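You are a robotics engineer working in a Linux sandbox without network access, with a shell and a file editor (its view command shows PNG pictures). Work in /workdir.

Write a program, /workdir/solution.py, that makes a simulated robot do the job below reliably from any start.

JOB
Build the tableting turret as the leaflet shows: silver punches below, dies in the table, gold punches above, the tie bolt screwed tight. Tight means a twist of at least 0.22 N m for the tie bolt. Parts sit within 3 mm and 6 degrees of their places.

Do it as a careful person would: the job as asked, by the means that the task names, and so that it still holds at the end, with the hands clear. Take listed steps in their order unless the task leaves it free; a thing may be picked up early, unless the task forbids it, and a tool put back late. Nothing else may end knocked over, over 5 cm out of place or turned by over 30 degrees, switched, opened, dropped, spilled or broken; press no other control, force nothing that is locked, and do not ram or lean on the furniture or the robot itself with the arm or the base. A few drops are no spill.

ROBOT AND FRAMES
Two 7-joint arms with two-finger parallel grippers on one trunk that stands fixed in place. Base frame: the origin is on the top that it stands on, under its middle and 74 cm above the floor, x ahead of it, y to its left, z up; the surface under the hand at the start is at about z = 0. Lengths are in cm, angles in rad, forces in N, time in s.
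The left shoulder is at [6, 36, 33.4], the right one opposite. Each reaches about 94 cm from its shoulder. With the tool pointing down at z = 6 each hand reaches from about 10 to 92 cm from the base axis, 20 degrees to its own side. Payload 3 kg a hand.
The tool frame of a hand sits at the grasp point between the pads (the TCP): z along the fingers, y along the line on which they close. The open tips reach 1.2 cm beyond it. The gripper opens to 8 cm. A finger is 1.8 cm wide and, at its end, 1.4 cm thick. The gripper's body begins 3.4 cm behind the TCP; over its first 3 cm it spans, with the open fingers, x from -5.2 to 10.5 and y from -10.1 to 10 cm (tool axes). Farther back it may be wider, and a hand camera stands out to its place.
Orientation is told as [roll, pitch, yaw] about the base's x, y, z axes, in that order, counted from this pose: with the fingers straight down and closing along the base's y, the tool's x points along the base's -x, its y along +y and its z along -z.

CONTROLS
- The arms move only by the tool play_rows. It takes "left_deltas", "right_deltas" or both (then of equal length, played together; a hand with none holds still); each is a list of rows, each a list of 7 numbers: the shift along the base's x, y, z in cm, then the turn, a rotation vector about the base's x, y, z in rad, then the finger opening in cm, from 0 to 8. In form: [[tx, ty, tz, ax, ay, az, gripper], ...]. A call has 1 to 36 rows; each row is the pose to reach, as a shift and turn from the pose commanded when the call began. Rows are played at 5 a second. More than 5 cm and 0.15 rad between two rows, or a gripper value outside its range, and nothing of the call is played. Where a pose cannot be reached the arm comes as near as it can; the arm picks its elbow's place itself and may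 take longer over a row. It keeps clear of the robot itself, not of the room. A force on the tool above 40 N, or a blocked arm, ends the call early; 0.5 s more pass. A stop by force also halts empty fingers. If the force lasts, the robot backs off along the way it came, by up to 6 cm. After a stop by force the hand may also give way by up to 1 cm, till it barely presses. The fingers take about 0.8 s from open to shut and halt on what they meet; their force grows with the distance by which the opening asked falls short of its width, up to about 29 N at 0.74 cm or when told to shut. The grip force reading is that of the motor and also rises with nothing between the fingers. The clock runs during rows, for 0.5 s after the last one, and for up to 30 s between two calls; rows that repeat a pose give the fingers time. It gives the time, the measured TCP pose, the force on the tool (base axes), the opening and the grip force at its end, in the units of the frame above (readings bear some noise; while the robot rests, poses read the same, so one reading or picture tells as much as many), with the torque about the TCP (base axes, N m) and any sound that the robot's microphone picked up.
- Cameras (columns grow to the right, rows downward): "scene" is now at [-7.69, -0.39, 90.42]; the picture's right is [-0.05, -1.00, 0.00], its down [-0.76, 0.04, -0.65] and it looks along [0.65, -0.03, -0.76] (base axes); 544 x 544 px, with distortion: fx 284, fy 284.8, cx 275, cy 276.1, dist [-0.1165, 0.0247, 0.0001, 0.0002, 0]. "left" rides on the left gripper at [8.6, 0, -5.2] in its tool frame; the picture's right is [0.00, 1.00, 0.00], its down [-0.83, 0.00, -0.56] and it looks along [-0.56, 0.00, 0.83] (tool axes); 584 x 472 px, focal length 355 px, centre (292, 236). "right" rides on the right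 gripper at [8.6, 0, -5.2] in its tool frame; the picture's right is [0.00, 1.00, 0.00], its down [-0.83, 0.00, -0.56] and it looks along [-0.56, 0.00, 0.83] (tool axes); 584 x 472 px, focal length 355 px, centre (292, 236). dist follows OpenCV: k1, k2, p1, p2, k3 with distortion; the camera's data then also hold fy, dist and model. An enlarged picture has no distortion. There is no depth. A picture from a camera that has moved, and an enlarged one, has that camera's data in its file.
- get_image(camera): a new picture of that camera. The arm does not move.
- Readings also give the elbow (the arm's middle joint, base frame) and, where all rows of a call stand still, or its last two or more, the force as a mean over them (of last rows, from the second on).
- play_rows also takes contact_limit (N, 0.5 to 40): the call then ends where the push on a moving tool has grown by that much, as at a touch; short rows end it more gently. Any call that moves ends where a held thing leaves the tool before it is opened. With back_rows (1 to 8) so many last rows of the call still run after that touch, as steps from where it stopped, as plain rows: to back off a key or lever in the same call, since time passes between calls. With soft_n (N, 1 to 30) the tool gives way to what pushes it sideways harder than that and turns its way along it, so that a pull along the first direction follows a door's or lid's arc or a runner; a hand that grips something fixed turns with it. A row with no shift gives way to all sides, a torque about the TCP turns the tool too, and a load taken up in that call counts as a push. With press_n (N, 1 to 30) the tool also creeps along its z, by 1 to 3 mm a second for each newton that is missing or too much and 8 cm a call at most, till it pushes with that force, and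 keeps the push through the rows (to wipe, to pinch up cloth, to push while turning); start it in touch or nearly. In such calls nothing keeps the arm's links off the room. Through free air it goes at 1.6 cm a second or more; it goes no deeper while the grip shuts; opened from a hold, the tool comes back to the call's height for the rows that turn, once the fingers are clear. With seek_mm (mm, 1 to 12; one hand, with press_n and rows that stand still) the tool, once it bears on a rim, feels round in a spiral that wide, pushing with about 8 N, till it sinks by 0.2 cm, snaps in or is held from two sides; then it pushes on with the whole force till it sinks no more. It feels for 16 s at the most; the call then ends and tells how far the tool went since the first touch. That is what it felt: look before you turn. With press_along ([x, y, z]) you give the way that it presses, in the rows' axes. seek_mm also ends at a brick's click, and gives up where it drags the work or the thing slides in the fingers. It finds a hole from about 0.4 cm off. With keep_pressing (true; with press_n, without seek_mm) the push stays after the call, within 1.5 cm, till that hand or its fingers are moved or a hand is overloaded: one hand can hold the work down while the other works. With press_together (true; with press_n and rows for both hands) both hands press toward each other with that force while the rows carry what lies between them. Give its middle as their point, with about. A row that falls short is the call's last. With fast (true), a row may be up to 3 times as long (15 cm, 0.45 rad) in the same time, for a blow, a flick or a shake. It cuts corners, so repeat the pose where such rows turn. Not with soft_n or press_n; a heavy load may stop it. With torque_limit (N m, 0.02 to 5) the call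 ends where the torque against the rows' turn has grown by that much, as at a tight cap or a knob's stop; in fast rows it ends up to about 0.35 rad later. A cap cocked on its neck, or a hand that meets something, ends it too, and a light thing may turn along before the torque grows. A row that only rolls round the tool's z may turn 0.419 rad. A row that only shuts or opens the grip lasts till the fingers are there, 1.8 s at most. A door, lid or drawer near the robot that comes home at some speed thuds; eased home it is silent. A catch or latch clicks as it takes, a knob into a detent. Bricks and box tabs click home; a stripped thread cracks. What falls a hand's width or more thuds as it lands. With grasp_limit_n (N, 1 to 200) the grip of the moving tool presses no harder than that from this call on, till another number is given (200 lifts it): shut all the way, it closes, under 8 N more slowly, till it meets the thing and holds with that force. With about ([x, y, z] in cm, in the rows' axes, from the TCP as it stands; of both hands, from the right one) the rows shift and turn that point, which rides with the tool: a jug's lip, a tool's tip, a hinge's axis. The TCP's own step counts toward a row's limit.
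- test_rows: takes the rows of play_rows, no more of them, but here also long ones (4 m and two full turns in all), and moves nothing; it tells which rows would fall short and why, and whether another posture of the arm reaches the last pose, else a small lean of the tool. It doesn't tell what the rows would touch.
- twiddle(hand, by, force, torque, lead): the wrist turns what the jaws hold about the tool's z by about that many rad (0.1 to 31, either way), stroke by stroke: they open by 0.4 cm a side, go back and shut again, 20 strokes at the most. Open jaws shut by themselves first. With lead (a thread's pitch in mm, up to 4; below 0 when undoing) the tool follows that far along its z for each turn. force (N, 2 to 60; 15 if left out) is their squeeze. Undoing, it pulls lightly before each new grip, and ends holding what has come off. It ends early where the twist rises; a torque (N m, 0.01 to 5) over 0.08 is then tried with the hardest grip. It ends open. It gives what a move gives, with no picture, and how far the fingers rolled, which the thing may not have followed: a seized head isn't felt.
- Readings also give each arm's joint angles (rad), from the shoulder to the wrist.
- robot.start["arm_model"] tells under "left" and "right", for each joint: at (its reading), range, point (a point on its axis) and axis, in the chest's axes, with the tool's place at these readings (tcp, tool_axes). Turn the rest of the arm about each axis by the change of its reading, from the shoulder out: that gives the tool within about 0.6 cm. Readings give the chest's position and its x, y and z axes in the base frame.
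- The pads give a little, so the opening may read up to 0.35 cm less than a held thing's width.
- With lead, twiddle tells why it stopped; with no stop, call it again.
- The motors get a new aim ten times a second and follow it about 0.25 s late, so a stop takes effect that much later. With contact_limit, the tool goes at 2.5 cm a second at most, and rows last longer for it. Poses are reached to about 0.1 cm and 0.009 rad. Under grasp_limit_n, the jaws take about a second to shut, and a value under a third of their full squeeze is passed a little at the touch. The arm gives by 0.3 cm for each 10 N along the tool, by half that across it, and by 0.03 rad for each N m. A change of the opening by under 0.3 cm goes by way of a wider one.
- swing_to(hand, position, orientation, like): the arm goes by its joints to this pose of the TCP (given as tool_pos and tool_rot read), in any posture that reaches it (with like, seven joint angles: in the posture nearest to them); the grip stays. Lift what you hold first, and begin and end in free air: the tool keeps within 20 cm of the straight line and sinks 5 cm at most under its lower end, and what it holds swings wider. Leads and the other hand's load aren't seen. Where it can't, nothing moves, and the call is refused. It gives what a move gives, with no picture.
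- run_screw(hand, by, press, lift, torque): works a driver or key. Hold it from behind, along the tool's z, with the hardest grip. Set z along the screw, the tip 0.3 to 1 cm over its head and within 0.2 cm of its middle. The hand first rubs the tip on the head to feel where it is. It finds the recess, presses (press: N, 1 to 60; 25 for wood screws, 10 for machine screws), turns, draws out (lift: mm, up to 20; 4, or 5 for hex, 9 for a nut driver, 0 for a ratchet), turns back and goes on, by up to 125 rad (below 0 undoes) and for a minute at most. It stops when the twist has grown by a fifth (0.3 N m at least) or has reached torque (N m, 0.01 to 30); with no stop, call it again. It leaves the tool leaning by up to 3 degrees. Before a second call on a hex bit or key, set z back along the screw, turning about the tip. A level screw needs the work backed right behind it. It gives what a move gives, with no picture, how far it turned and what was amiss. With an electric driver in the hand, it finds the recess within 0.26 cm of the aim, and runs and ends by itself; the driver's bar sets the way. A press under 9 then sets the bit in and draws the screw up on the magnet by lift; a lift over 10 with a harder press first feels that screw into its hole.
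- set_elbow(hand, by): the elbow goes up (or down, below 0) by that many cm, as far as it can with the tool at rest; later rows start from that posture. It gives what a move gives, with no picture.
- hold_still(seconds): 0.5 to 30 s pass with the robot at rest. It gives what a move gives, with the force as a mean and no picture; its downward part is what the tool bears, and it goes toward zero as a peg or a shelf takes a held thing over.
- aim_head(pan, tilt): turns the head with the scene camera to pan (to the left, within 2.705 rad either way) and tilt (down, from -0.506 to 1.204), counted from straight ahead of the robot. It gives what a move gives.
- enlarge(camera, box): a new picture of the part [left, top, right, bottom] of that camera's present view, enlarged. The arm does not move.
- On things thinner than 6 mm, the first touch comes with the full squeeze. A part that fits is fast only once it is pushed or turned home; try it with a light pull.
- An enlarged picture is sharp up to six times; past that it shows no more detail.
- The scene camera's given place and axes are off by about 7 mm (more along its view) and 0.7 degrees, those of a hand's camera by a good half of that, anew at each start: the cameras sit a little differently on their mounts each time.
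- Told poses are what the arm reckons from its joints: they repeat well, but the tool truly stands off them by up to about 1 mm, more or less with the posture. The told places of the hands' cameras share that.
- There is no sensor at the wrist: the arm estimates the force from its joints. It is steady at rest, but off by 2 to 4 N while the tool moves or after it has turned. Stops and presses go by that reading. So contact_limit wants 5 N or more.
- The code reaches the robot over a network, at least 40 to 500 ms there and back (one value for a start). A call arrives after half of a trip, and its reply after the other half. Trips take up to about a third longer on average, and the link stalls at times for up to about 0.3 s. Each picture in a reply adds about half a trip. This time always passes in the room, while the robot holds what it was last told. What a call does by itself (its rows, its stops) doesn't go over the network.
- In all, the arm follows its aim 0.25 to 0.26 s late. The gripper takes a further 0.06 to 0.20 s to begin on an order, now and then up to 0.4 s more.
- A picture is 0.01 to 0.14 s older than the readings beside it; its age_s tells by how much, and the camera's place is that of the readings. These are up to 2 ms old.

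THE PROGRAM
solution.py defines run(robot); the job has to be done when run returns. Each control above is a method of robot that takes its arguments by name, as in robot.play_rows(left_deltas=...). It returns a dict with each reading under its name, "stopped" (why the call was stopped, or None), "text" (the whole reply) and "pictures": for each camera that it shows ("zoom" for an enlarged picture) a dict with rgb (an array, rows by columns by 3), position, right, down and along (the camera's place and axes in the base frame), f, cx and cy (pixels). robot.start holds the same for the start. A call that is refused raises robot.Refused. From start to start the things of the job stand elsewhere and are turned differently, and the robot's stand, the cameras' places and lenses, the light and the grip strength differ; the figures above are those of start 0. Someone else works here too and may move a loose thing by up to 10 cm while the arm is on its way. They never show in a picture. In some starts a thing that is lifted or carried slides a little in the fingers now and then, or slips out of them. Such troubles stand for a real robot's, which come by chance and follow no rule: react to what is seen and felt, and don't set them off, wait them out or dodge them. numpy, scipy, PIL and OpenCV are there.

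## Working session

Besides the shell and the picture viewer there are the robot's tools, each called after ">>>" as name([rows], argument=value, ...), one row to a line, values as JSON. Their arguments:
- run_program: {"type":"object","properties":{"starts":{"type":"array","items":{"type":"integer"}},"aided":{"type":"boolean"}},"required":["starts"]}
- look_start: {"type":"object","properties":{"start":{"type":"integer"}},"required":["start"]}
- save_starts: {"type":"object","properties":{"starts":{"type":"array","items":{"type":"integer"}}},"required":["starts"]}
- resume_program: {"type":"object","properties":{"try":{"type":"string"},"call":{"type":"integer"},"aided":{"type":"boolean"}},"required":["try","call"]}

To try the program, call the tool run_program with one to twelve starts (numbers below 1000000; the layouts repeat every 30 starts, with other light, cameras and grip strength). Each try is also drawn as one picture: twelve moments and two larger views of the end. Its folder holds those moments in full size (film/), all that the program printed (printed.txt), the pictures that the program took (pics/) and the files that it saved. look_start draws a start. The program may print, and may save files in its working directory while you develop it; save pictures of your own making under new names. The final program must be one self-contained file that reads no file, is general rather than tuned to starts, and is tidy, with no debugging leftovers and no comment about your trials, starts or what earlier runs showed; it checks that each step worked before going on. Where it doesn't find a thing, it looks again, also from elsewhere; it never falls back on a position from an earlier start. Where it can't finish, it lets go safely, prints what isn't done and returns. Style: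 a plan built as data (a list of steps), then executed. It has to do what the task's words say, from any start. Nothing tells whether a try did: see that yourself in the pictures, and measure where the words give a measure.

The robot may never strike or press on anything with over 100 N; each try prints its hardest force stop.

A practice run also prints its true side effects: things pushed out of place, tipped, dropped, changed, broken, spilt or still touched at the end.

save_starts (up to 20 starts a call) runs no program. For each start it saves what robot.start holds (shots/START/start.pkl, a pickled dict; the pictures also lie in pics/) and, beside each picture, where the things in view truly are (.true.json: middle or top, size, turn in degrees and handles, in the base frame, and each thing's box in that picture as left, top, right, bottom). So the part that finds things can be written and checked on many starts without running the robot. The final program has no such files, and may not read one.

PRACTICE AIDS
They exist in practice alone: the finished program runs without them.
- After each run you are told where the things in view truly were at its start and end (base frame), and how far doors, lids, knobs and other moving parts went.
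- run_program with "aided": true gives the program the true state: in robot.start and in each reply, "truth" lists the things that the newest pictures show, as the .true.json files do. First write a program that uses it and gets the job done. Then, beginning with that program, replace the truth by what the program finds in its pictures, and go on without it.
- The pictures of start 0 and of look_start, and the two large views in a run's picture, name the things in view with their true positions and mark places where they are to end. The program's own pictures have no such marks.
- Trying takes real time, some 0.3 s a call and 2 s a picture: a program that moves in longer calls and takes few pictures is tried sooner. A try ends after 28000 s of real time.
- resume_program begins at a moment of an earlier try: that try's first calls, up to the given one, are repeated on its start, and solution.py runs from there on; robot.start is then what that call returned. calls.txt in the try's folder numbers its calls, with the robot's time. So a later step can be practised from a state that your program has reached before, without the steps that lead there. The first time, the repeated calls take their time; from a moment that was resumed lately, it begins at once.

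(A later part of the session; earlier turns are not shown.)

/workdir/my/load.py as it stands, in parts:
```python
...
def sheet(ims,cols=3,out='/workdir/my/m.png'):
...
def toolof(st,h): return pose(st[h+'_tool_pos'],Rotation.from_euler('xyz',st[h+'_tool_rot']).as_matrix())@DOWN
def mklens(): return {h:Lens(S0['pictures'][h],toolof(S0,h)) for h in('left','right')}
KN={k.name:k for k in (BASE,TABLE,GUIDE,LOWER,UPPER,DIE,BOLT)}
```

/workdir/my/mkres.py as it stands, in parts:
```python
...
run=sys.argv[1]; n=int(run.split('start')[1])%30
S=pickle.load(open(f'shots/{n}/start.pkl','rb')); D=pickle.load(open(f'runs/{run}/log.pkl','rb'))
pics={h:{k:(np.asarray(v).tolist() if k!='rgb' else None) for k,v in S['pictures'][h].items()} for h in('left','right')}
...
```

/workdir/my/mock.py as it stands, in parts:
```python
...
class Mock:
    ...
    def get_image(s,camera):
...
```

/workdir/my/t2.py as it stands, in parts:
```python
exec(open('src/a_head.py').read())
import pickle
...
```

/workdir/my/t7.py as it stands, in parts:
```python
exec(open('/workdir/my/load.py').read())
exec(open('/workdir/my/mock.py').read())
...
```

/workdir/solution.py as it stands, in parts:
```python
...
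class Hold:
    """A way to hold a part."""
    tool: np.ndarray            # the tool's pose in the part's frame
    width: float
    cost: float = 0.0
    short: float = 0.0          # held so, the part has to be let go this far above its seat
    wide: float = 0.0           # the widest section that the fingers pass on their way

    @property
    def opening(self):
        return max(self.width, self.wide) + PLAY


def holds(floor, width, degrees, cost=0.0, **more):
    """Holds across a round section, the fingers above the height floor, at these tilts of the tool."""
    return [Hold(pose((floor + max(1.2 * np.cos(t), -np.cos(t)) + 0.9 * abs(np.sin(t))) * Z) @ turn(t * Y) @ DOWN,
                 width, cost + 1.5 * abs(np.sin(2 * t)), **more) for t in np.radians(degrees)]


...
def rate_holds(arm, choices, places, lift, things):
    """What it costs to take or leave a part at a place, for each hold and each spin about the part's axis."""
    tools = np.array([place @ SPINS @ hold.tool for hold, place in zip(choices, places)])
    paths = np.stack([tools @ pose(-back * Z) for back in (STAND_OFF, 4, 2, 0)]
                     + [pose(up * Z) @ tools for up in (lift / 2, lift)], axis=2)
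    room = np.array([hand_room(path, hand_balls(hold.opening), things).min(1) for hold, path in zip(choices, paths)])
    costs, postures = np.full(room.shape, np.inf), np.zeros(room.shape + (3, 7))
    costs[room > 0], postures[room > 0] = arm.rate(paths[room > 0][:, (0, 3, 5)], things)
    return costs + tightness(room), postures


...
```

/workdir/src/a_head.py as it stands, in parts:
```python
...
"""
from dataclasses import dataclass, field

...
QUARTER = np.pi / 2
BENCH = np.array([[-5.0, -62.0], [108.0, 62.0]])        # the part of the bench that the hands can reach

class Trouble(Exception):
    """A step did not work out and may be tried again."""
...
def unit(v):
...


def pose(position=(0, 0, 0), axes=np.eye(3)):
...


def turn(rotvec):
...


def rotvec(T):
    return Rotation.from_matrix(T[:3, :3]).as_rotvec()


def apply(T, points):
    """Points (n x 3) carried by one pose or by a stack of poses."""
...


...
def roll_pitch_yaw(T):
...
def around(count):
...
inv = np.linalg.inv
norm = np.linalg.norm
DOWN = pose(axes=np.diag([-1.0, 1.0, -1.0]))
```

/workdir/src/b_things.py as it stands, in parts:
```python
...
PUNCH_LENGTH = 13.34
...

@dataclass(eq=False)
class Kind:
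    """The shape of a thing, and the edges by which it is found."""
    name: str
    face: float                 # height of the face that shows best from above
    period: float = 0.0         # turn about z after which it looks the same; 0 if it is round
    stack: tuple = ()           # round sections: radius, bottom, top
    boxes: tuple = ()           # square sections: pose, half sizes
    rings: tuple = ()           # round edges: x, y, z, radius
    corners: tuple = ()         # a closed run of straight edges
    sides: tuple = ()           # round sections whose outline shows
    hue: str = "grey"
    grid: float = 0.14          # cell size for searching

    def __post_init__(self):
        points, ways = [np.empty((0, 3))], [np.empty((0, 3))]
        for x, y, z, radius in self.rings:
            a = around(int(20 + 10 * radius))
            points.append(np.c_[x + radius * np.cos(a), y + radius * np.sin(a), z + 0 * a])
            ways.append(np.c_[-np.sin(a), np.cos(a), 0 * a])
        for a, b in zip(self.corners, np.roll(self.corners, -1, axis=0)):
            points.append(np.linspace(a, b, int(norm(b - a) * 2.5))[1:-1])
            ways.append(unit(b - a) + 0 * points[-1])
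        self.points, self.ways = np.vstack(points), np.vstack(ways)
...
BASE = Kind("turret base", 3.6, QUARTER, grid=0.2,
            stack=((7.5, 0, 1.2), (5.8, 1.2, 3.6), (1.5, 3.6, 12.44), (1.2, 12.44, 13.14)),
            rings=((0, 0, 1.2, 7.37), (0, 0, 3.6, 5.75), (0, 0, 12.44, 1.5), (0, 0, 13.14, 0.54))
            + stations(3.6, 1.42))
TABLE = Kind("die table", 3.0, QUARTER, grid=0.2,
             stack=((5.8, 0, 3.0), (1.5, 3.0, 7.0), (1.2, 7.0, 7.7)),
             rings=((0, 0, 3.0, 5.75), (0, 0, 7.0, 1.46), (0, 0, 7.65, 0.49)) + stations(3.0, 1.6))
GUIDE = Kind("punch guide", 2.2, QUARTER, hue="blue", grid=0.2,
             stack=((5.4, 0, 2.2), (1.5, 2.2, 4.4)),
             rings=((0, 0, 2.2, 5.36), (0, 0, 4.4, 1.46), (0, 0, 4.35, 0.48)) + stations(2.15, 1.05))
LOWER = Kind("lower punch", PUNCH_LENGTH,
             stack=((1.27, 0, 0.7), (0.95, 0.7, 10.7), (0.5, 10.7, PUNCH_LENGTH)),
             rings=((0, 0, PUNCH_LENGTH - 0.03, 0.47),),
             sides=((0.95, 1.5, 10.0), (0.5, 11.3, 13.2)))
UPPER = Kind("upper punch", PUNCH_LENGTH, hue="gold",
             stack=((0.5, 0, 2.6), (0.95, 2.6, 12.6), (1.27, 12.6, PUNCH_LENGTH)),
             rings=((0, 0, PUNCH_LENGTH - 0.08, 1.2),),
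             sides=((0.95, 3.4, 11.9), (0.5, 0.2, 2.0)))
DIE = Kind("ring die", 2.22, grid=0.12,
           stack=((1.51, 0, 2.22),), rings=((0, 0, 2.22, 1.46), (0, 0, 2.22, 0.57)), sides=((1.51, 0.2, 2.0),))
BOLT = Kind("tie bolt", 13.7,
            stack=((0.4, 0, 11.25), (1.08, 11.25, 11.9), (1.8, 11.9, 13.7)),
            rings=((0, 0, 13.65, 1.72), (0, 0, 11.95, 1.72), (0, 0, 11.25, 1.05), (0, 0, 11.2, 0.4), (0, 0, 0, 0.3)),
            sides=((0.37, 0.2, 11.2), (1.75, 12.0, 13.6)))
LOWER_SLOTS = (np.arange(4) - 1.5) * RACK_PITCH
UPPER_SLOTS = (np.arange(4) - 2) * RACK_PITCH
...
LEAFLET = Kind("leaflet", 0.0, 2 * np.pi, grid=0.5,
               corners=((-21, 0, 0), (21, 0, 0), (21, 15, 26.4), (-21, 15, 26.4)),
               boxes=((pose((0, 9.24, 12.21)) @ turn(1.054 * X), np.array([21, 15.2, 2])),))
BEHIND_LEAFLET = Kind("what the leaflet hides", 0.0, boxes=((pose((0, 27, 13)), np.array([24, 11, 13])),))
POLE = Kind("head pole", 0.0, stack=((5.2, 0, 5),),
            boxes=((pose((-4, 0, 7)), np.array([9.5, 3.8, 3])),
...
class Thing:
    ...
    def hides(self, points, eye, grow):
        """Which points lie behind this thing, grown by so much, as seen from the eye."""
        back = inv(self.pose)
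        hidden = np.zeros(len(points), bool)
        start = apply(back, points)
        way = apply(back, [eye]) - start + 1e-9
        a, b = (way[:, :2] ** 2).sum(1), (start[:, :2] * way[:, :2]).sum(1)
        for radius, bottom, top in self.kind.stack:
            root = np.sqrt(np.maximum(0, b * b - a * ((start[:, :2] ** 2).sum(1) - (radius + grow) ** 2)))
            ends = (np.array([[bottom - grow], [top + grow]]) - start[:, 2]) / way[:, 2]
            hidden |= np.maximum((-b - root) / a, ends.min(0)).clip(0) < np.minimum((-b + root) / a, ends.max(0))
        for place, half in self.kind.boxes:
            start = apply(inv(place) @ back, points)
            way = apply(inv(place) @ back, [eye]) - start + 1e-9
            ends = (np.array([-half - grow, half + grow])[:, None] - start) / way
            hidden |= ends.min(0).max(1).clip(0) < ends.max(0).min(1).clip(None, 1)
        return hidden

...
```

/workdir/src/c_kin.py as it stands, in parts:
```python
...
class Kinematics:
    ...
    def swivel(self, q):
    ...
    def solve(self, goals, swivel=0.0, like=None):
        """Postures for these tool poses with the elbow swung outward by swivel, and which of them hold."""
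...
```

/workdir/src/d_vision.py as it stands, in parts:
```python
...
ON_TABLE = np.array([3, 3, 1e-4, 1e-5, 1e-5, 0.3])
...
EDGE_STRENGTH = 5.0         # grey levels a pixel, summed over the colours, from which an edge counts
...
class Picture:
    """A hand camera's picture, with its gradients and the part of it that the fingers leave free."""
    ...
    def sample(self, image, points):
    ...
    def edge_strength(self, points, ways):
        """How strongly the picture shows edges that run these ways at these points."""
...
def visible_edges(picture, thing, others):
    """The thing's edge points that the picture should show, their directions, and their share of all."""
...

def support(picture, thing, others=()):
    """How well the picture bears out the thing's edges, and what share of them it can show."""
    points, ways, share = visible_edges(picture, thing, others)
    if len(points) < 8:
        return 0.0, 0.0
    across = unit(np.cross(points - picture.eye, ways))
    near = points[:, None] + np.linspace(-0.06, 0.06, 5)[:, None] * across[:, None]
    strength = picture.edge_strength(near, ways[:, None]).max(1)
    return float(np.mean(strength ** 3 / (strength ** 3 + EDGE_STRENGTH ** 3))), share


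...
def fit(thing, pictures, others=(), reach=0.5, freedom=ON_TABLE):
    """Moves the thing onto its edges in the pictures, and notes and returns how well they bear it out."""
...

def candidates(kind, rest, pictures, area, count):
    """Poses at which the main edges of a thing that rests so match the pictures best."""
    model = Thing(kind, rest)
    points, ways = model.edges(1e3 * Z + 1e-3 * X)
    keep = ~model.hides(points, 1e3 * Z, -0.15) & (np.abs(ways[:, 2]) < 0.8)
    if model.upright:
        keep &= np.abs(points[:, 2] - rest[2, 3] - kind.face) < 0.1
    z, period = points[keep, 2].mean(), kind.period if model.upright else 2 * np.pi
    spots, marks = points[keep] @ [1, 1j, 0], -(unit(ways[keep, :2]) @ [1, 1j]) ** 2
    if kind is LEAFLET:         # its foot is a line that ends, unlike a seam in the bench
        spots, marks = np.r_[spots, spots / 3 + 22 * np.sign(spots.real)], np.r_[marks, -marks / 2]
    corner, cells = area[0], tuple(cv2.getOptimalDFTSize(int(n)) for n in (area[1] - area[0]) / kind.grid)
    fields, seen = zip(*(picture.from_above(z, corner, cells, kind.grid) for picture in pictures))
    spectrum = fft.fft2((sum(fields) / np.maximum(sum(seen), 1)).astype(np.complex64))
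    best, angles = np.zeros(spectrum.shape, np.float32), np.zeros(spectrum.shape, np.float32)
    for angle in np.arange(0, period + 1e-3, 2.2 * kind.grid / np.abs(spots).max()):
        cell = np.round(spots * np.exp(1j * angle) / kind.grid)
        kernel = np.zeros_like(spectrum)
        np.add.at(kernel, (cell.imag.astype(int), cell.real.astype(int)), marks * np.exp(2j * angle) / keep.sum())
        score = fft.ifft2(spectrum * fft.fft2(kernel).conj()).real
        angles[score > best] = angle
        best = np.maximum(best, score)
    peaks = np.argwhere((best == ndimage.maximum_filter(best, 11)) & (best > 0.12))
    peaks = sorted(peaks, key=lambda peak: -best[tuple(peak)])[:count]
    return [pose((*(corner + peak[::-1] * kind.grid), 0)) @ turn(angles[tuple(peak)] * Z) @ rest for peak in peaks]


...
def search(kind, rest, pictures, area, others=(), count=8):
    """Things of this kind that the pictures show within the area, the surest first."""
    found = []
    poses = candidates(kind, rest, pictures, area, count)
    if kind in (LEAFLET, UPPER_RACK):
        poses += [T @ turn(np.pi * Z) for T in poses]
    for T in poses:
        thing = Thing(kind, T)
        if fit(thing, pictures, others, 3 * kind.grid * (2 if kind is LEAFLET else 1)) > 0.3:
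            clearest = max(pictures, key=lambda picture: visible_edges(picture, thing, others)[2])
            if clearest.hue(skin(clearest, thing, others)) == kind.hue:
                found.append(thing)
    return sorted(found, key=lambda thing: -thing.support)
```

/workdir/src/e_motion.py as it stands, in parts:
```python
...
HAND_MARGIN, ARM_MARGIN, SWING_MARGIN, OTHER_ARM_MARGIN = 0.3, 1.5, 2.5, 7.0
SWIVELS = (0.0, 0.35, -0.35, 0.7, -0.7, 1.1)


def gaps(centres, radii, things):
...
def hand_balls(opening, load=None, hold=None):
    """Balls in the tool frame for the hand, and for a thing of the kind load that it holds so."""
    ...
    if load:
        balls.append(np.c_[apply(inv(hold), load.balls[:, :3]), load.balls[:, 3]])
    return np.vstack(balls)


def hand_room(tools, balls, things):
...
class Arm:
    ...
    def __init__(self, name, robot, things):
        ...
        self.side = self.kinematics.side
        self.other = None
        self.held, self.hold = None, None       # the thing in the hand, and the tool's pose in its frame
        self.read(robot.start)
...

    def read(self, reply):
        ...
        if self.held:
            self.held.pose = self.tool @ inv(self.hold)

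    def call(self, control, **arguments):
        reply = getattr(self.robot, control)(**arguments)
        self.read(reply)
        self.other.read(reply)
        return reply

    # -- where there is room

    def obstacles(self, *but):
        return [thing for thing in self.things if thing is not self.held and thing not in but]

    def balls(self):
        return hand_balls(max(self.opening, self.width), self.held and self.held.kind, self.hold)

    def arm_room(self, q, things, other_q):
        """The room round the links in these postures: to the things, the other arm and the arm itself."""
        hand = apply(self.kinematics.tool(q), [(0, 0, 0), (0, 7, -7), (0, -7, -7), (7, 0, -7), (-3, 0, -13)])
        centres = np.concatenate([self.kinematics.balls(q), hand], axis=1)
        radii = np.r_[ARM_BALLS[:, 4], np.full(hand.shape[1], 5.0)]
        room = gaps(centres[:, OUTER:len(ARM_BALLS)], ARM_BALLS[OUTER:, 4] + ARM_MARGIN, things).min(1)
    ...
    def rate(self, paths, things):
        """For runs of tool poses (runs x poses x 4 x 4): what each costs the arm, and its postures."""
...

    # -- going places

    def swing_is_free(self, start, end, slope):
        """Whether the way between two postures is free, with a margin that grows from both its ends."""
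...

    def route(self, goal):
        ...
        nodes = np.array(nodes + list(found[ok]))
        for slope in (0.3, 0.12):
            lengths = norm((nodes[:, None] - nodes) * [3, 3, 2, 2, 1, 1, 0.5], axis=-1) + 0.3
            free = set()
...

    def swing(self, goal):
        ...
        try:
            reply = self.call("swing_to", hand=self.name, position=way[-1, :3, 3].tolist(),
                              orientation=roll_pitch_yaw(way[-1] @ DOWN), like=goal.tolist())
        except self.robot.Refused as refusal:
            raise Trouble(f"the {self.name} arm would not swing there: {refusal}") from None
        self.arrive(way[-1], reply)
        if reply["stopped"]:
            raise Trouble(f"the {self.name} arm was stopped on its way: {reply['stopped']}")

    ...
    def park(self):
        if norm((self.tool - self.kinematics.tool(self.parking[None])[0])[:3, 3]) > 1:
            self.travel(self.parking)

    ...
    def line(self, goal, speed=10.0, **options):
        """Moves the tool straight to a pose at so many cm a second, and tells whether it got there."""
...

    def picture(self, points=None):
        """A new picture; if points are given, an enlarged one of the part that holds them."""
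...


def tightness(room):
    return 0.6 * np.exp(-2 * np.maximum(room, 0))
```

View /workdir/my/m.png

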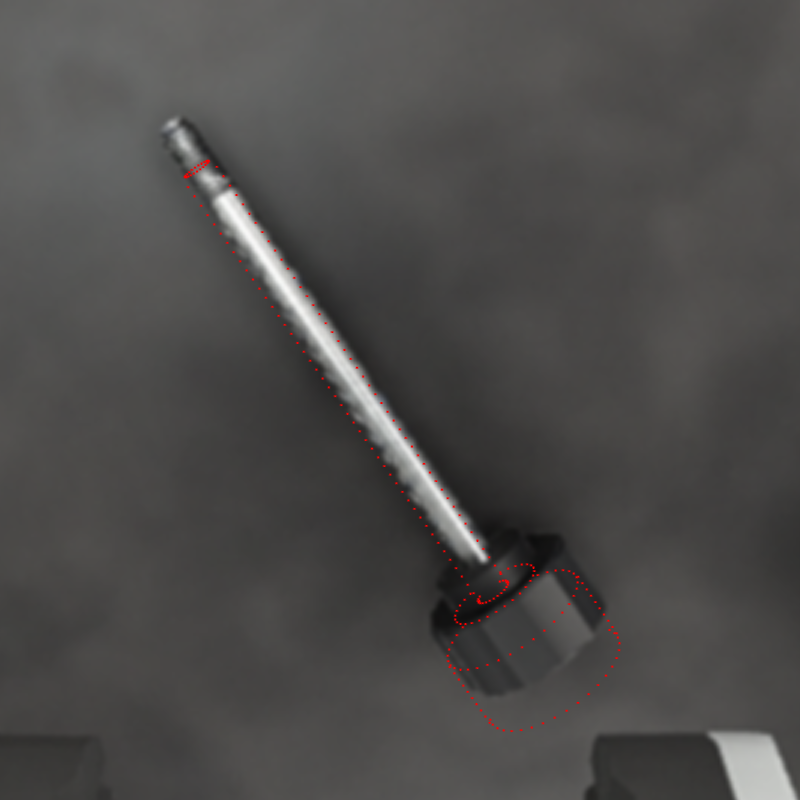

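```bash
cd /workdir && cat > my/t8.py <<'EOF'
exec(open('/workdir/my/load.py').read())
ims=[]
for run,tags in(('016_start1',('pre upper punch','hover upper punch')),('013_start61',('pre lower punch','hover lower punch','after lower punch'))):
    D=pickle.load(open(f'runs/{run}/log.pkl','rb'));ln=mklens()
    for h in ln: ln[h].error=D['lens'][h]
    for tag in tags:
      for e in [e for e in D['log'] if e['tag']==tag][1:3]:
        p=Picture(e['pic'],ln[e['cam']],e['st'][e['cam']+'_width']);k=KN[tag.split(' ',1)[1]]
        c=min([t['centre'] for t in e['truth'] if t['name']==k.name],key=lambda c:norm(np.array(c[:2])-(toolof(e['st'],e['cam'])@[0,0,0 if 'hover' in tag else 7,1])[:2]))
        t=Thing(k,pose(c-6.67*Z));print(tag,fit(t,[p],[],0.3) if 'hover' not in tag else 0)
        s=unit(np.cross(t.middle-p.eye,Z));zz=np.arange(14.5,-1,-1/50);ss=np.arange(-1.6,1.6,1/50)
        im=p.sample(p.rgb,t.pose[:3,3]+zz[:,None,None]*Z+ss[None,:,None]*s).astype(np.uint8).copy()
        for z in range(14): v=int((14.5-z)*50);cv2.line(im,(0,v),(25,v),(0,255,0));cv2.putText(im,str(z),(0,v-2),0,.4,(0,255,0))
        ims.append(im)
sheet(ims,10)
EOF
python my/t8.py
```

```text
pre upper punch 0.9413017428103596
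pre upper punch 0.9601652959241476
hover upper punch 0
hover upper punch 0
pre lower punch 0.7849679967626156
pre lower punch 0.8568166268925078
hover lower punch 0
hover lower punch 0
after lower punch 0.957792927621538
after lower punch 0.6145833478490869
```

View /workdir/my/m.png

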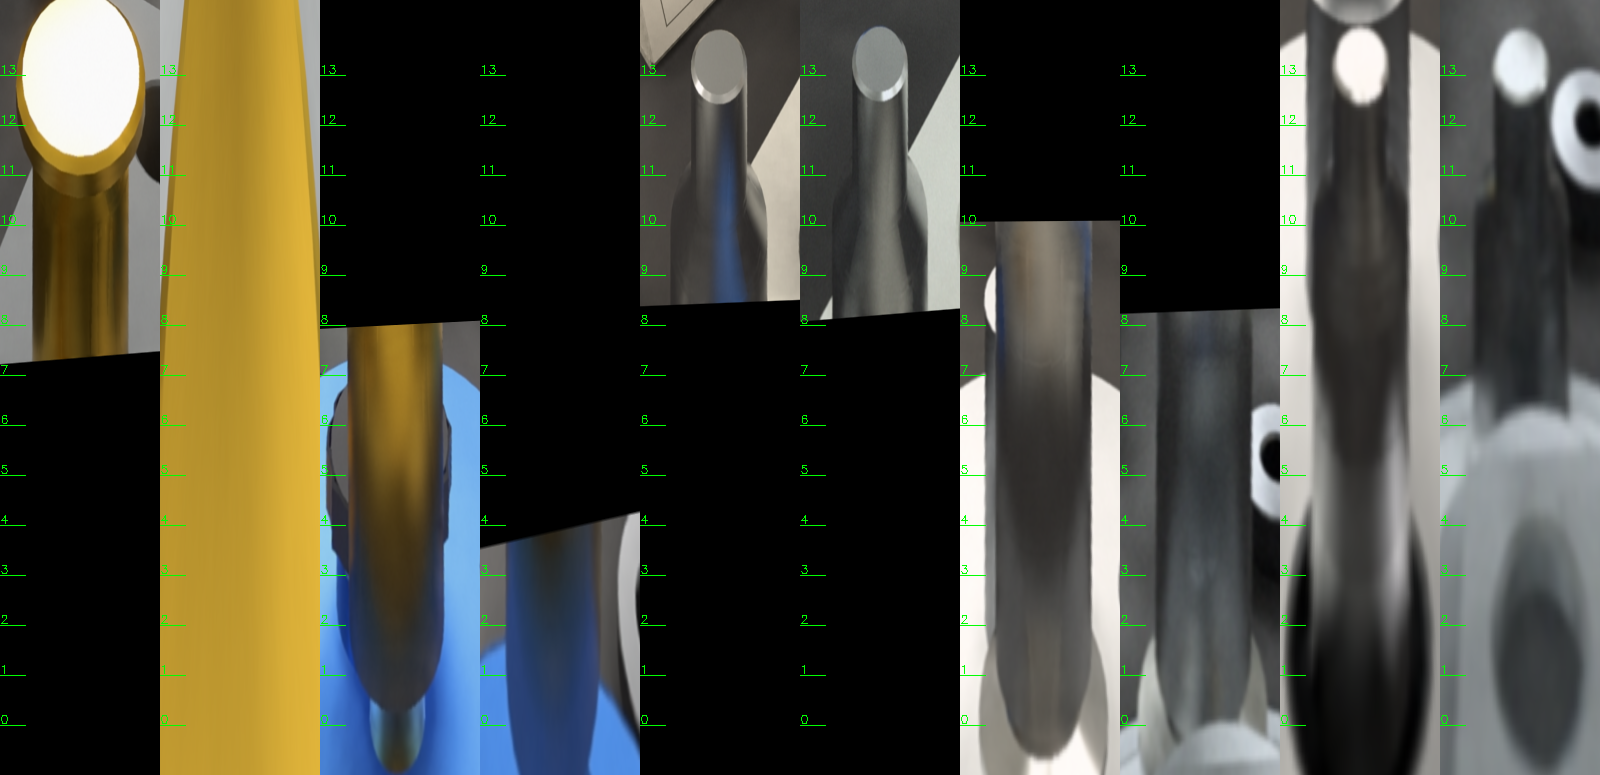

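```bash
cd /workdir && python - <<'EOF'
import re
def sub(f,a,b,n=1):
    s=open(f).read(); assert a in s,(f,a); open(f,'w').write(s.replace(a,b,n))
sub('src/a_head.py','from dataclasses import dataclass, field','from dataclasses import dataclass, replace')
sub('src/a_head.py','''BENCH = np.array([[-5.0, -62.0], [108.0, 62.0]])        # the part of the bench that the hands can reach''',
 '''BENCH = np.array([[-5.0, -56.0], [104.0, 56.0]])        # the part of the bench that the hands can reach''')
sub('src/a_head.py','''def rotvec(T):''','''def shifts(way, first, last, step):
    return np.array([pose(length * way) for length in np.arange(first, last + 1e-6, step)])


def rotvec(T):''')
b='src/b_things.py'
sub(b,'''stack=((1.27, 0, 0.7), (0.95, 0.7, 10.7), (0.5, 10.7, PUNCH_LENGTH)),
             rings=((0, 0, PUNCH_LENGTH - 0.03, 0.47),),
             sides=((0.95, 1.5, 10.0), (0.5, 11.3, 13.2)))''','''stack=((1.25, 0, 0.7), (0.95, 0.7, 10.4), (0.55, 10.4, PUNCH_LENGTH)),
             rings=((0, 0, PUNCH_LENGTH - 0.05, 0.5),),
             sides=((0.96, 1.2, 9.8), (0.55, 11.0, 13.2)))''')
sub(b,'''stack=((0.5, 0, 2.6), (0.95, 2.6, 12.6), (1.27, 12.6, PUNCH_LENGTH)),
             rings=((0, 0, PUNCH_LENGTH - 0.08, 1.2),),
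             sides=((0.95, 3.4, 11.9), (0.5, 0.2, 2.0)))''','''stack=((0.55, 0, 2.6), (0.95, 2.6, 12.6), (1.25, 12.6, PUNCH_LENGTH)),
             rings=((0, 0, PUNCH_LENGTH - 0.08, 1.2),),
             sides=((0.96, 3.4, 12.1), (0.55, 0.2, 2.0)))''')
sub(b,'''POLE = Kind(''','''UNSEEN = Kind("what has not been seen yet", 0.0, boxes=((pose((62, 0, -20)), np.array([46, 56, 20])),))
POLE = Kind(''')
sub(b,'''@dataclass(eq=False)
class Thing:
    kind: Kind
    pose: np.ndarray
    support: float = 0.0        # how well the last picture bore it out, up to 1
''','''@dataclass(eq=False)
class Place:
    """Where a part may rest: in a hole of a host, or on the bench."""
    offset: np.ndarray
    host: "Thing" = None
    depth: float = 0.0          # how far the part goes in

    @property
    def pose(self):
        return self.host.pose @ self.offset if self.host else self.offset


@dataclass(eq=False)
class Thing:
    kind: Kind
    pose: np.ndarray
    place: Place = None         # the hole that it sits in
    support: float = 0.0        # how well the last pictures bore it out, up to 1

    @property
    def host(self):
        return self.place and self.place.host
''')
sub(b,'''            hidden |= np.maximum((-b - root) / a, ends.min(0)).clip(0) < np.minimum((-b + root) / a, ends.max(0))''',
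'''            leaves = np.minimum((-b + root) / a, ends.max(0)).clip(None, 1)
            hidden |= np.maximum((-b - root) / a, ends.min(0)).clip(0) < leaves''')
d='src/d_vision.py'
sub(d,'''    strength = picture.edge_strength(near, ways[:, None]).max(1)
    return float(np.mean(strength ** 3 / (strength ** 3 + EDGE_STRENGTH ** 3))), share
''','''    return float(agreement(picture.edge_strength(near, ways[:, None]).max(1)).mean()), share


def scan(thing, poses, pictures, others=()):
    """Moves the thing to that one of these poses which the pictures bear out best."""
    moves, scores = poses @ inv(thing.pose), np.zeros(len(poses))
    for picture in pictures:
        points, ways, share = visible_edges(picture, thing, others)
        if share:
            turned = ways @ moves[:, :3, :3].transpose(0, 2, 1)
            scores += agreement(picture.edge_strength(apply(moves, points), turned)).sum(1)
    if scores.any():
        thing.pose = poses[scores.argmax()]
''')
sub(d,'''def support(picture''','''def agreement(strength):
    return strength ** 3 / (strength ** 3 + EDGE_STRENGTH ** 3)


def support(picture''')
sub(d,'''def candidates(kind''','''def fit_nearby(thing, pictures, others, reach):
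    """A twin of the thing, fitted to the pictures within this reach of it."""
    twin, others = replace(thing), [other for other in others if other is not thing]
    step = reach / np.ceil(reach / 0.15)
    moves = shifts(X, -reach, reach, step)[:, None] @ shifts(Y, -reach, reach, step)
    scan(twin, moves.reshape(-1, 4, 4) @ twin.pose, pictures, others)
    fit(twin, pictures, others, 0.25)
    return twin


def fit_lengthwise(rod, pictures, others, freedom=ON_TABLE):
    """Settles what the sides of a rod leave open: where along them it lies, and which way round."""
    side = unit(np.cross(rod.pose[:3, 2], Z + 1e-3 * X))
    half_turns = [Z, side] if freedom[3] > 0.01 else [Z]
    twins = [replace(rod, pose=pose(rod.middle) @ turn(np.pi * axis) @ pose(-rod.middle) @ rod.pose)
             for axis in [0 * Z] + half_turns]
    for twin in twins:
        scan(twin, twin.pose @ shifts(Z, -4, 4, 0.1), pictures, others)
        fit(twin, pictures, others, 0.25, freedom)
    best = max(twins, key=lambda twin: twin.support)
    rod.pose, rod.support = best.pose, best.support


def candidates(kind''')
sub(d,'''        if fit(thing, pictures, others, 3 * kind.grid * (2 if kind is LEAFLET else 1)) > 0.3:
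''','''        if fit(thing, pictures, others, 3 * kind.grid * (2 if kind is LEAFLET else 1)) > 0.3:
            if kind in RODS and not thing.upright:
                fit_lengthwise(thing, pictures, others)
''')
sub(b,'''LOWER_SLOTS = (np''','''PLATES, RODS = (BASE, TABLE, GUIDE), (LOWER, UPPER, BOLT)
LOWER_SLOTS = (np''')

e='src/e_motion.py'
s=open(e).read()
i=s.index("    def picture(self, points"); j=s.index("def tightness")
s=s[:i]+'''    def picture(self):
        return Picture(self.robot.get_image(camera=self.name)["pictures"][self.name], self.lens, self.width)


'''+s[j:]
i=s.index("    def swing_is_free"); j=s.index("        for slope in (0.3")
s=s[:i]+'''    def room(self, q):
        things = self.obstacles()
        return np.minimum(hand_room(self.kinematics.tool(q), self.balls(), things),
                          self.arm_room(q, things, self.other.q))

    def swing_is_free(self, start, end, slope):
        """Whether the way between two postures is free, with a margin that grows from both its ends."""
        q = np.linspace(start, end, int(6 + 25 * np.abs(end - start).max()))
        tools = self.kinematics.tool(q)
        ups = tools[:, 2, :3]
        if self.held and norm(ups - unit(np.linspace(ups[0], ups[-1], len(q))), axis=1).max() > 0.4:
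            return False
        room = self.room(q)
        gone = np.r_[0, np.cumsum(norm(np.diff(tools[:, :3, 3], axis=0), axis=1))]
        needed = np.minimum(min(room[0], 0) + slope * gone, min(room[-1], 0) + slope * (gone[-1] - gone))
        inside = np.abs(tools[:, 1, 3]).max() < BENCH[1, 1] + (0 if self.held else 12)
        return inside and bool((room >= np.minimum(needed, 8 * slope) - 1e-6).all())

    def vias(self, goal):
        """Free postures above and beside the direct way to the goal posture."""
        shares = np.array([0, 0.25, 0.5, 0.75, 1])[:, None]
        postures = self.q + shares * (goal - self.q)
        tools, found = self.kinematics.tool(postures), []
        for q, tool, up in zip(postures, tools, unit((1 - shares) * tools[0, 2, :3] + shares * tools[-1, 2, :3])):
            level = pose(tool[:3, 3], (turn(np.cross(tool[:3, :3] @ up, Z)) @ tool)[:3, :3])
            outward = unit((tool[:3, 3] - self.kinematics.shoulder) * [1, 1, 0])
            vias = [pose(rise * Z + out * (0.4 * rise + 3) * outward) @ level
                    for rise in (3, 8, 14, 23, 35) for out in (-1, 0, 1)]
            found.append(self.kinematics.solve(vias, self.kinematics.swivel(q), q))
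        found.append(self.kinematics.solve([pose((x, y * self.side, 48)) @ DOWN for x in (35, 58) for y in (5, 36)]))
        vias = np.vstack([q[ok] for q, ok in found])
        return vias[self.room(vias) > 1]

    def route(self, goal):
        """Postures that lead to the goal posture through free air, or None."""
        nodes = np.vstack([self.q, goal, self.vias(goal)])
'''+s[j:]
s=s.replace('''            lengths = norm((nodes[:, None] - nodes) * [3, 3, 2, 2, 1, 1, 0.5], axis=-1) + 0.3''','''            lengths = norm((nodes[:, None] - nodes) * JOINT_WEIGHTS, axis=-1) + 0.5''')
s=s.replace('''SWIVELS = (0.0, 0.35, -0.35, 0.7, -0.7, 1.1)
''','''SWIVELS = (0.0, 0.35, -0.35, 0.7, -0.7, 1.1)
JOINT_WEIGHTS = np.array([3, 3, 2, 2, 1, 1, 0.5])
''')
s=s.replace('''        self.held, self.hold = None, None       # the thing in the hand, and the tool's pose in its frame''','''        self.held, self.hold = None, None       # the thing in the hand, and how it is held''')
s=s.replace('''self.tool @ inv(self.hold)''','''self.tool @ inv(self.hold.tool)''').replace("apply(inv(hold), load","apply(inv(hold.tool), load")
s=s.replace('''        reply = getattr(self.robot, control)(**arguments)
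        self.read(reply)
        self.other.read(reply)
        return reply
''','''        try:
            reply = getattr(self.robot, control)(**arguments)
        except self.robot.Refused as refusal:
            raise Trouble(f"the {self.name} arm refused: {refusal}") from None
        self.read(reply)
        self.other.read(reply)
        if self.held and not self.gripping:
            raise Trouble(f"the {self.held.kind.name} slipped out of the {self.name} hand")
        return reply

    @property
    def gripping(self):
        return self.width > min(self.hold.width - 0.5, 0.7 * self.hold.width)

    @property
    def parked(self):
        return norm((self.tool - self.kinematics.tool(self.parking[None])[0])[:3, 3]) < 1
''')
s=s.replace('''        try:
            reply = self.call("swing_to", hand=self.name, position=way[-1, :3, 3].tolist(),
                              orientation=roll_pitch_yaw(way[-1] @ DOWN), like=goal.tolist())
        except self.robot.Refused as refusal:
            raise Trouble(f"the {self.name} arm would not swing there: {refusal}") from None
''','''        reply = self.call("swing_to", hand=self.name, position=way[-1, :3, 3].tolist(),
                          orientation=roll_pitch_yaw(way[-1] @ DOWN), like=goal.tolist())
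''')
s=s.replace('''        if norm((self.tool - self.kinematics.tool(self.parking[None])[0])[:3, 3]) > 1:
''','''        if not self.parked:
''')
s=s.replace('''    # -- going places
''','''    def rate_poses(self, tools):
        """What it costs to bring the empty hand to each of these poses, and the postures."""
        free = hand_room(tools, hand_balls(8), self.things) > 1.5
        costs, postures = np.full(len(tools), np.inf), np.zeros((len(tools), 1, 7))
        costs[free], postures[free] = self.rate(tools[free, None], self.things)
        return costs + self.effort(postures[:, 0]), postures[:, 0]

    def effort(self, postures):
        return 0.08 * norm((postures - self.q) * JOINT_WEIGHTS, axis=-1) + (0 if self.other.parked else 0.3)

    # -- going places
''')
open(e,'w').write(s)
EOF
cat > src/f_grasp.py <<'EOF'
# ---------------------------------------------------------------- choosing a grasp

SPINS = np.array([turn(angle * Z) for angle in around(24)])
STAND_OFF = 7.0             # from this far back the hand's camera has the grasp point in its middle
HOVER = 3.0                 # a held part waits this far above its hole
PLAY = 1.4                  # the fingers open this much wider than what they close on


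@dataclass(eq=False)
class Hold:
    """A way to hold a part."""
    tool: np.ndarray            # the tool's pose in the part's frame
    width: float
    cost: float = 0.0
    short: float = 0.0          # held so, the part has to be let go this far above its seat
    wide: float = 0.0           # the widest section that the fingers pass on their way
    hanging: bool = False       # bears the part only while that hangs straight down

    @property
    def opening(self):
        return max(self.width, self.wide) + PLAY


def holds(floor, width, degrees, cost=0.0, **more):
    """Holds across a round section, the fingers above the height floor, at these tilts of the tool."""
    return [Hold(pose((floor + 1.2 * np.cos(t) + 0.9 * abs(np.sin(t))) * Z) @ turn(t * Y) @ DOWN,
                 width, cost + 1.3 * abs(t), **more) for t in np.radians(degrees)]


def side_holds(height, width, past, degrees, cost=0.0, **more):
    """Holds from the side at this height, the fingers reaching so far past the part's axis."""
    return [Hold(pose((1.2 * np.sin(t) + np.sign(t) * (0.9 * abs(np.cos(t)) - past), 0, height)) @ turn(t * Y) @ DOWN,
                 width, cost + 0.5 * abs(np.cos(t)), **more) for t in np.radians(degrees)]


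TILTS = (0, 15, 30, 45, -15, -30)
HOLDS = {
    BASE: holds(9.6, 3.0, TILTS),
    TABLE: holds(4.3, 3.0, TILTS + (55,)),
    GUIDE: holds(2.4, 3.0, TILTS + (55,)),
    DIE: holds(1.2, 3.0, TILTS, short=1.2) + holds(0.3, 3.0, TILTS + (52,))
    + side_holds(1.7, 3.0, 1.2, (45, 55), 1.0),
    LOWER: holds(11.1, 1.1, TILTS, hanging=True) + side_holds(8.6, 1.9, 0.7, (45, 60, 75, 90, -45, -60), 1.5),
    UPPER: holds(10.1, 1.9, (0,), wide=2.5, hanging=True) + holds(11.8, 2.5, TILTS, 0.3, hanging=True)
    + side_holds(10.3, 1.9, 0.7, (60, 75, 90, -60, -75), 1.5, wide=2.5, short=2.0),
    BOLT: holds(11.7, 3.5, TILTS) + side_holds(12.8, 3.5, 1.35, (45, 60, 75, 90, 105, 120, -45, -60, -75, -90, -105))
    + side_holds(9.6, 0.8, 1.1, (75, 90, 105, 120, -75, -90, -105, -120), 1.0, short=3.0),
}


def rate_holds(arm, choices, places, lift, things):
    """What it costs to take or leave a part at a place, for each hold and each spin about the part's axis.

    The postures are those before the grasp, at it and with the part lifted.
    """
    tools = np.array([place @ SPINS @ hold.tool for hold, place in zip(choices, places)])
    paths = np.stack([tools @ pose(-back * Z) for back in (STAND_OFF, 4, 2, 0)]
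                     + [pose(up * Z) @ tools for up in (lift / 2, lift)], axis=2)
    room = np.array([hand_room(path, hand_balls(hold.opening), things).min(1) for hold, path in zip(choices, paths)])
    costs, postures = np.full(room.shape, np.inf), np.zeros(room.shape + (3, 7))
    costs[room > 0], postures[room > 0] = arm.rate(paths[room > 0][:, (0, 3, 5)], things)
    return costs + tightness(room), postures


def lift_of(thing):
    return thing.place.depth + 1.5 if thing.host else HOVER


def rate_taking(arm, thing, things):
    choices = HOLDS[thing.kind]
    costs, postures = rate_holds(arm, choices, [thing.pose] * len(choices), lift_of(thing), things)
    return costs + [[np.inf if hold.hanging and not thing.upright else hold.cost] for hold in choices], postures


def rate_leaving(arm, choices, place, things):
    shorts = [min(hold.short, place.depth) for hold in choices]
    places = [pose(short * Z) @ place.pose for short in shorts]
    return rate_holds(arm, choices, places, place.depth + HOVER - min(shorts), things)


@dataclass
class Grasp:
    cost: float
    arm: Arm
    hold: Hold
    posture: np.ndarray


def best_grasp(kind, takings, leavings, keyed):
    """The cheapest grasp with which one arm can take a part and leave it; a keyed part fits by quarter turns."""
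    misfit = np.where(keyed * (np.subtract.outer(*[np.arange(len(SPINS))] * 2) % (len(SPINS) // 4)), np.inf, 0)
    grasps = []
    for arm, (take, before) in takings.items():
        leave, after = leavings[arm]
        carry = 0.12 * norm((before[:, :, None, 2] - after[:, None, :, 2]) * JOINT_WEIGHTS, axis=-1)
        costs = take + arm.effort(before[:, :, 0]) + (carry + misfit + leave[:, None]).min(2)
        index, spin = np.unravel_index(costs.argmin(), costs.shape)
        hold = replace(HOLDS[kind][index], tool=SPINS[spin] @ HOLDS[kind][index].tool)
        grasps.append(Grasp(costs[index, spin], arm, hold, before[index, spin, 0]))
    return min(grasps, key=lambda grasp: grasp.cost)


EOF
python - <<'EOF'
import re,ast
for blk in re.split(r'\n(?=\d+ L)',open('/workdir/my/survey.txt').read()):
    n=blk.split()[0]; m=re.search(r'turret base \[\((\[.*?\]), (.*?),',blk); c=ast.literal_eval(m[1])
    print(n,c[:2],m[2],[round(((c[0]-6)**2+(c[1]-s)**2)**.5,1) for s in(36,-36)],end=' | ')
EOF
```

```text
0 [78.0, 0.5] 89.0 [80.3, 80.7] | 1 [25.5, 3.0] -90.0 [38.3, 43.6] | 2 [77.4, -1.1] 99.0 [80.5, 79.5] | 3 [85.9, -1.0] 84.0 [88.1, 87.2] | 4 [74.5, -3.0] 90.0 [78.8, 76.0] | 5 [78.8, -0.9] 116.0 [81.6, 80.8] | 6 [75.6, -2.5] 95.0 [79.5, 77.2] | 7 [76.3, -0.1] 10.0 [79.0, 78.9] | 8 [75.6, -0.3] 82.0 [78.5, 78.2] | 9 [82.5, -1.5] -18.0 [85.2, 83.9] | 10 [24.8, -7.4] -92.0 [47.3, 34.2] | 11 [81.9, 5.0] -86.0 [82.0, 86.3] | 12 [76.2, -1.5] 97.0 [79.6, 78.2] | 13 [26.0, -2.9] -95.0 [43.7, 38.7] | 14 [19.0, -1.0] 140.0 [39.2, 37.3] | 15 [78.3, -3.2] 94.0 [82.2, 79.4] | 16 [75.8, 1.9] -147.0 [77.7, 79.4] | 17 [16.2, -8.9] 77.0 [46.0, 29.0] | 18 [76.2, 0.1] 76.0 [78.8, 78.9] | 19 [25.9, 4.8] -91.0 [37.0, 45.4] | 20 [86.5, -1.2] 85.0 [88.7, 87.7] | 21 [76.8, -1.3] -166.0 [80.0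, 78.8] | 22 [82.7, -2.8] 86.0 [86.0, 83.6] | 23 [74.5, -3.0] 90.0 [78.8, 76.0] | 24 [24.7, 2.8] -95.0 [38.1, 43.1] | 25 [74.5, -3.0] 90.0 [78.8, 76.0] | 26 [26.2, 1.8] -87.0 [39.7, 42.9] | 27 [74.5, -3.0] 90.0 [78.8, 76.0] | 28 [78.6, 2.4] -93.0 [80.0, 82.1] | 29 [80.8, -1.3] -103.0 [83.6, 82.5] | 
```

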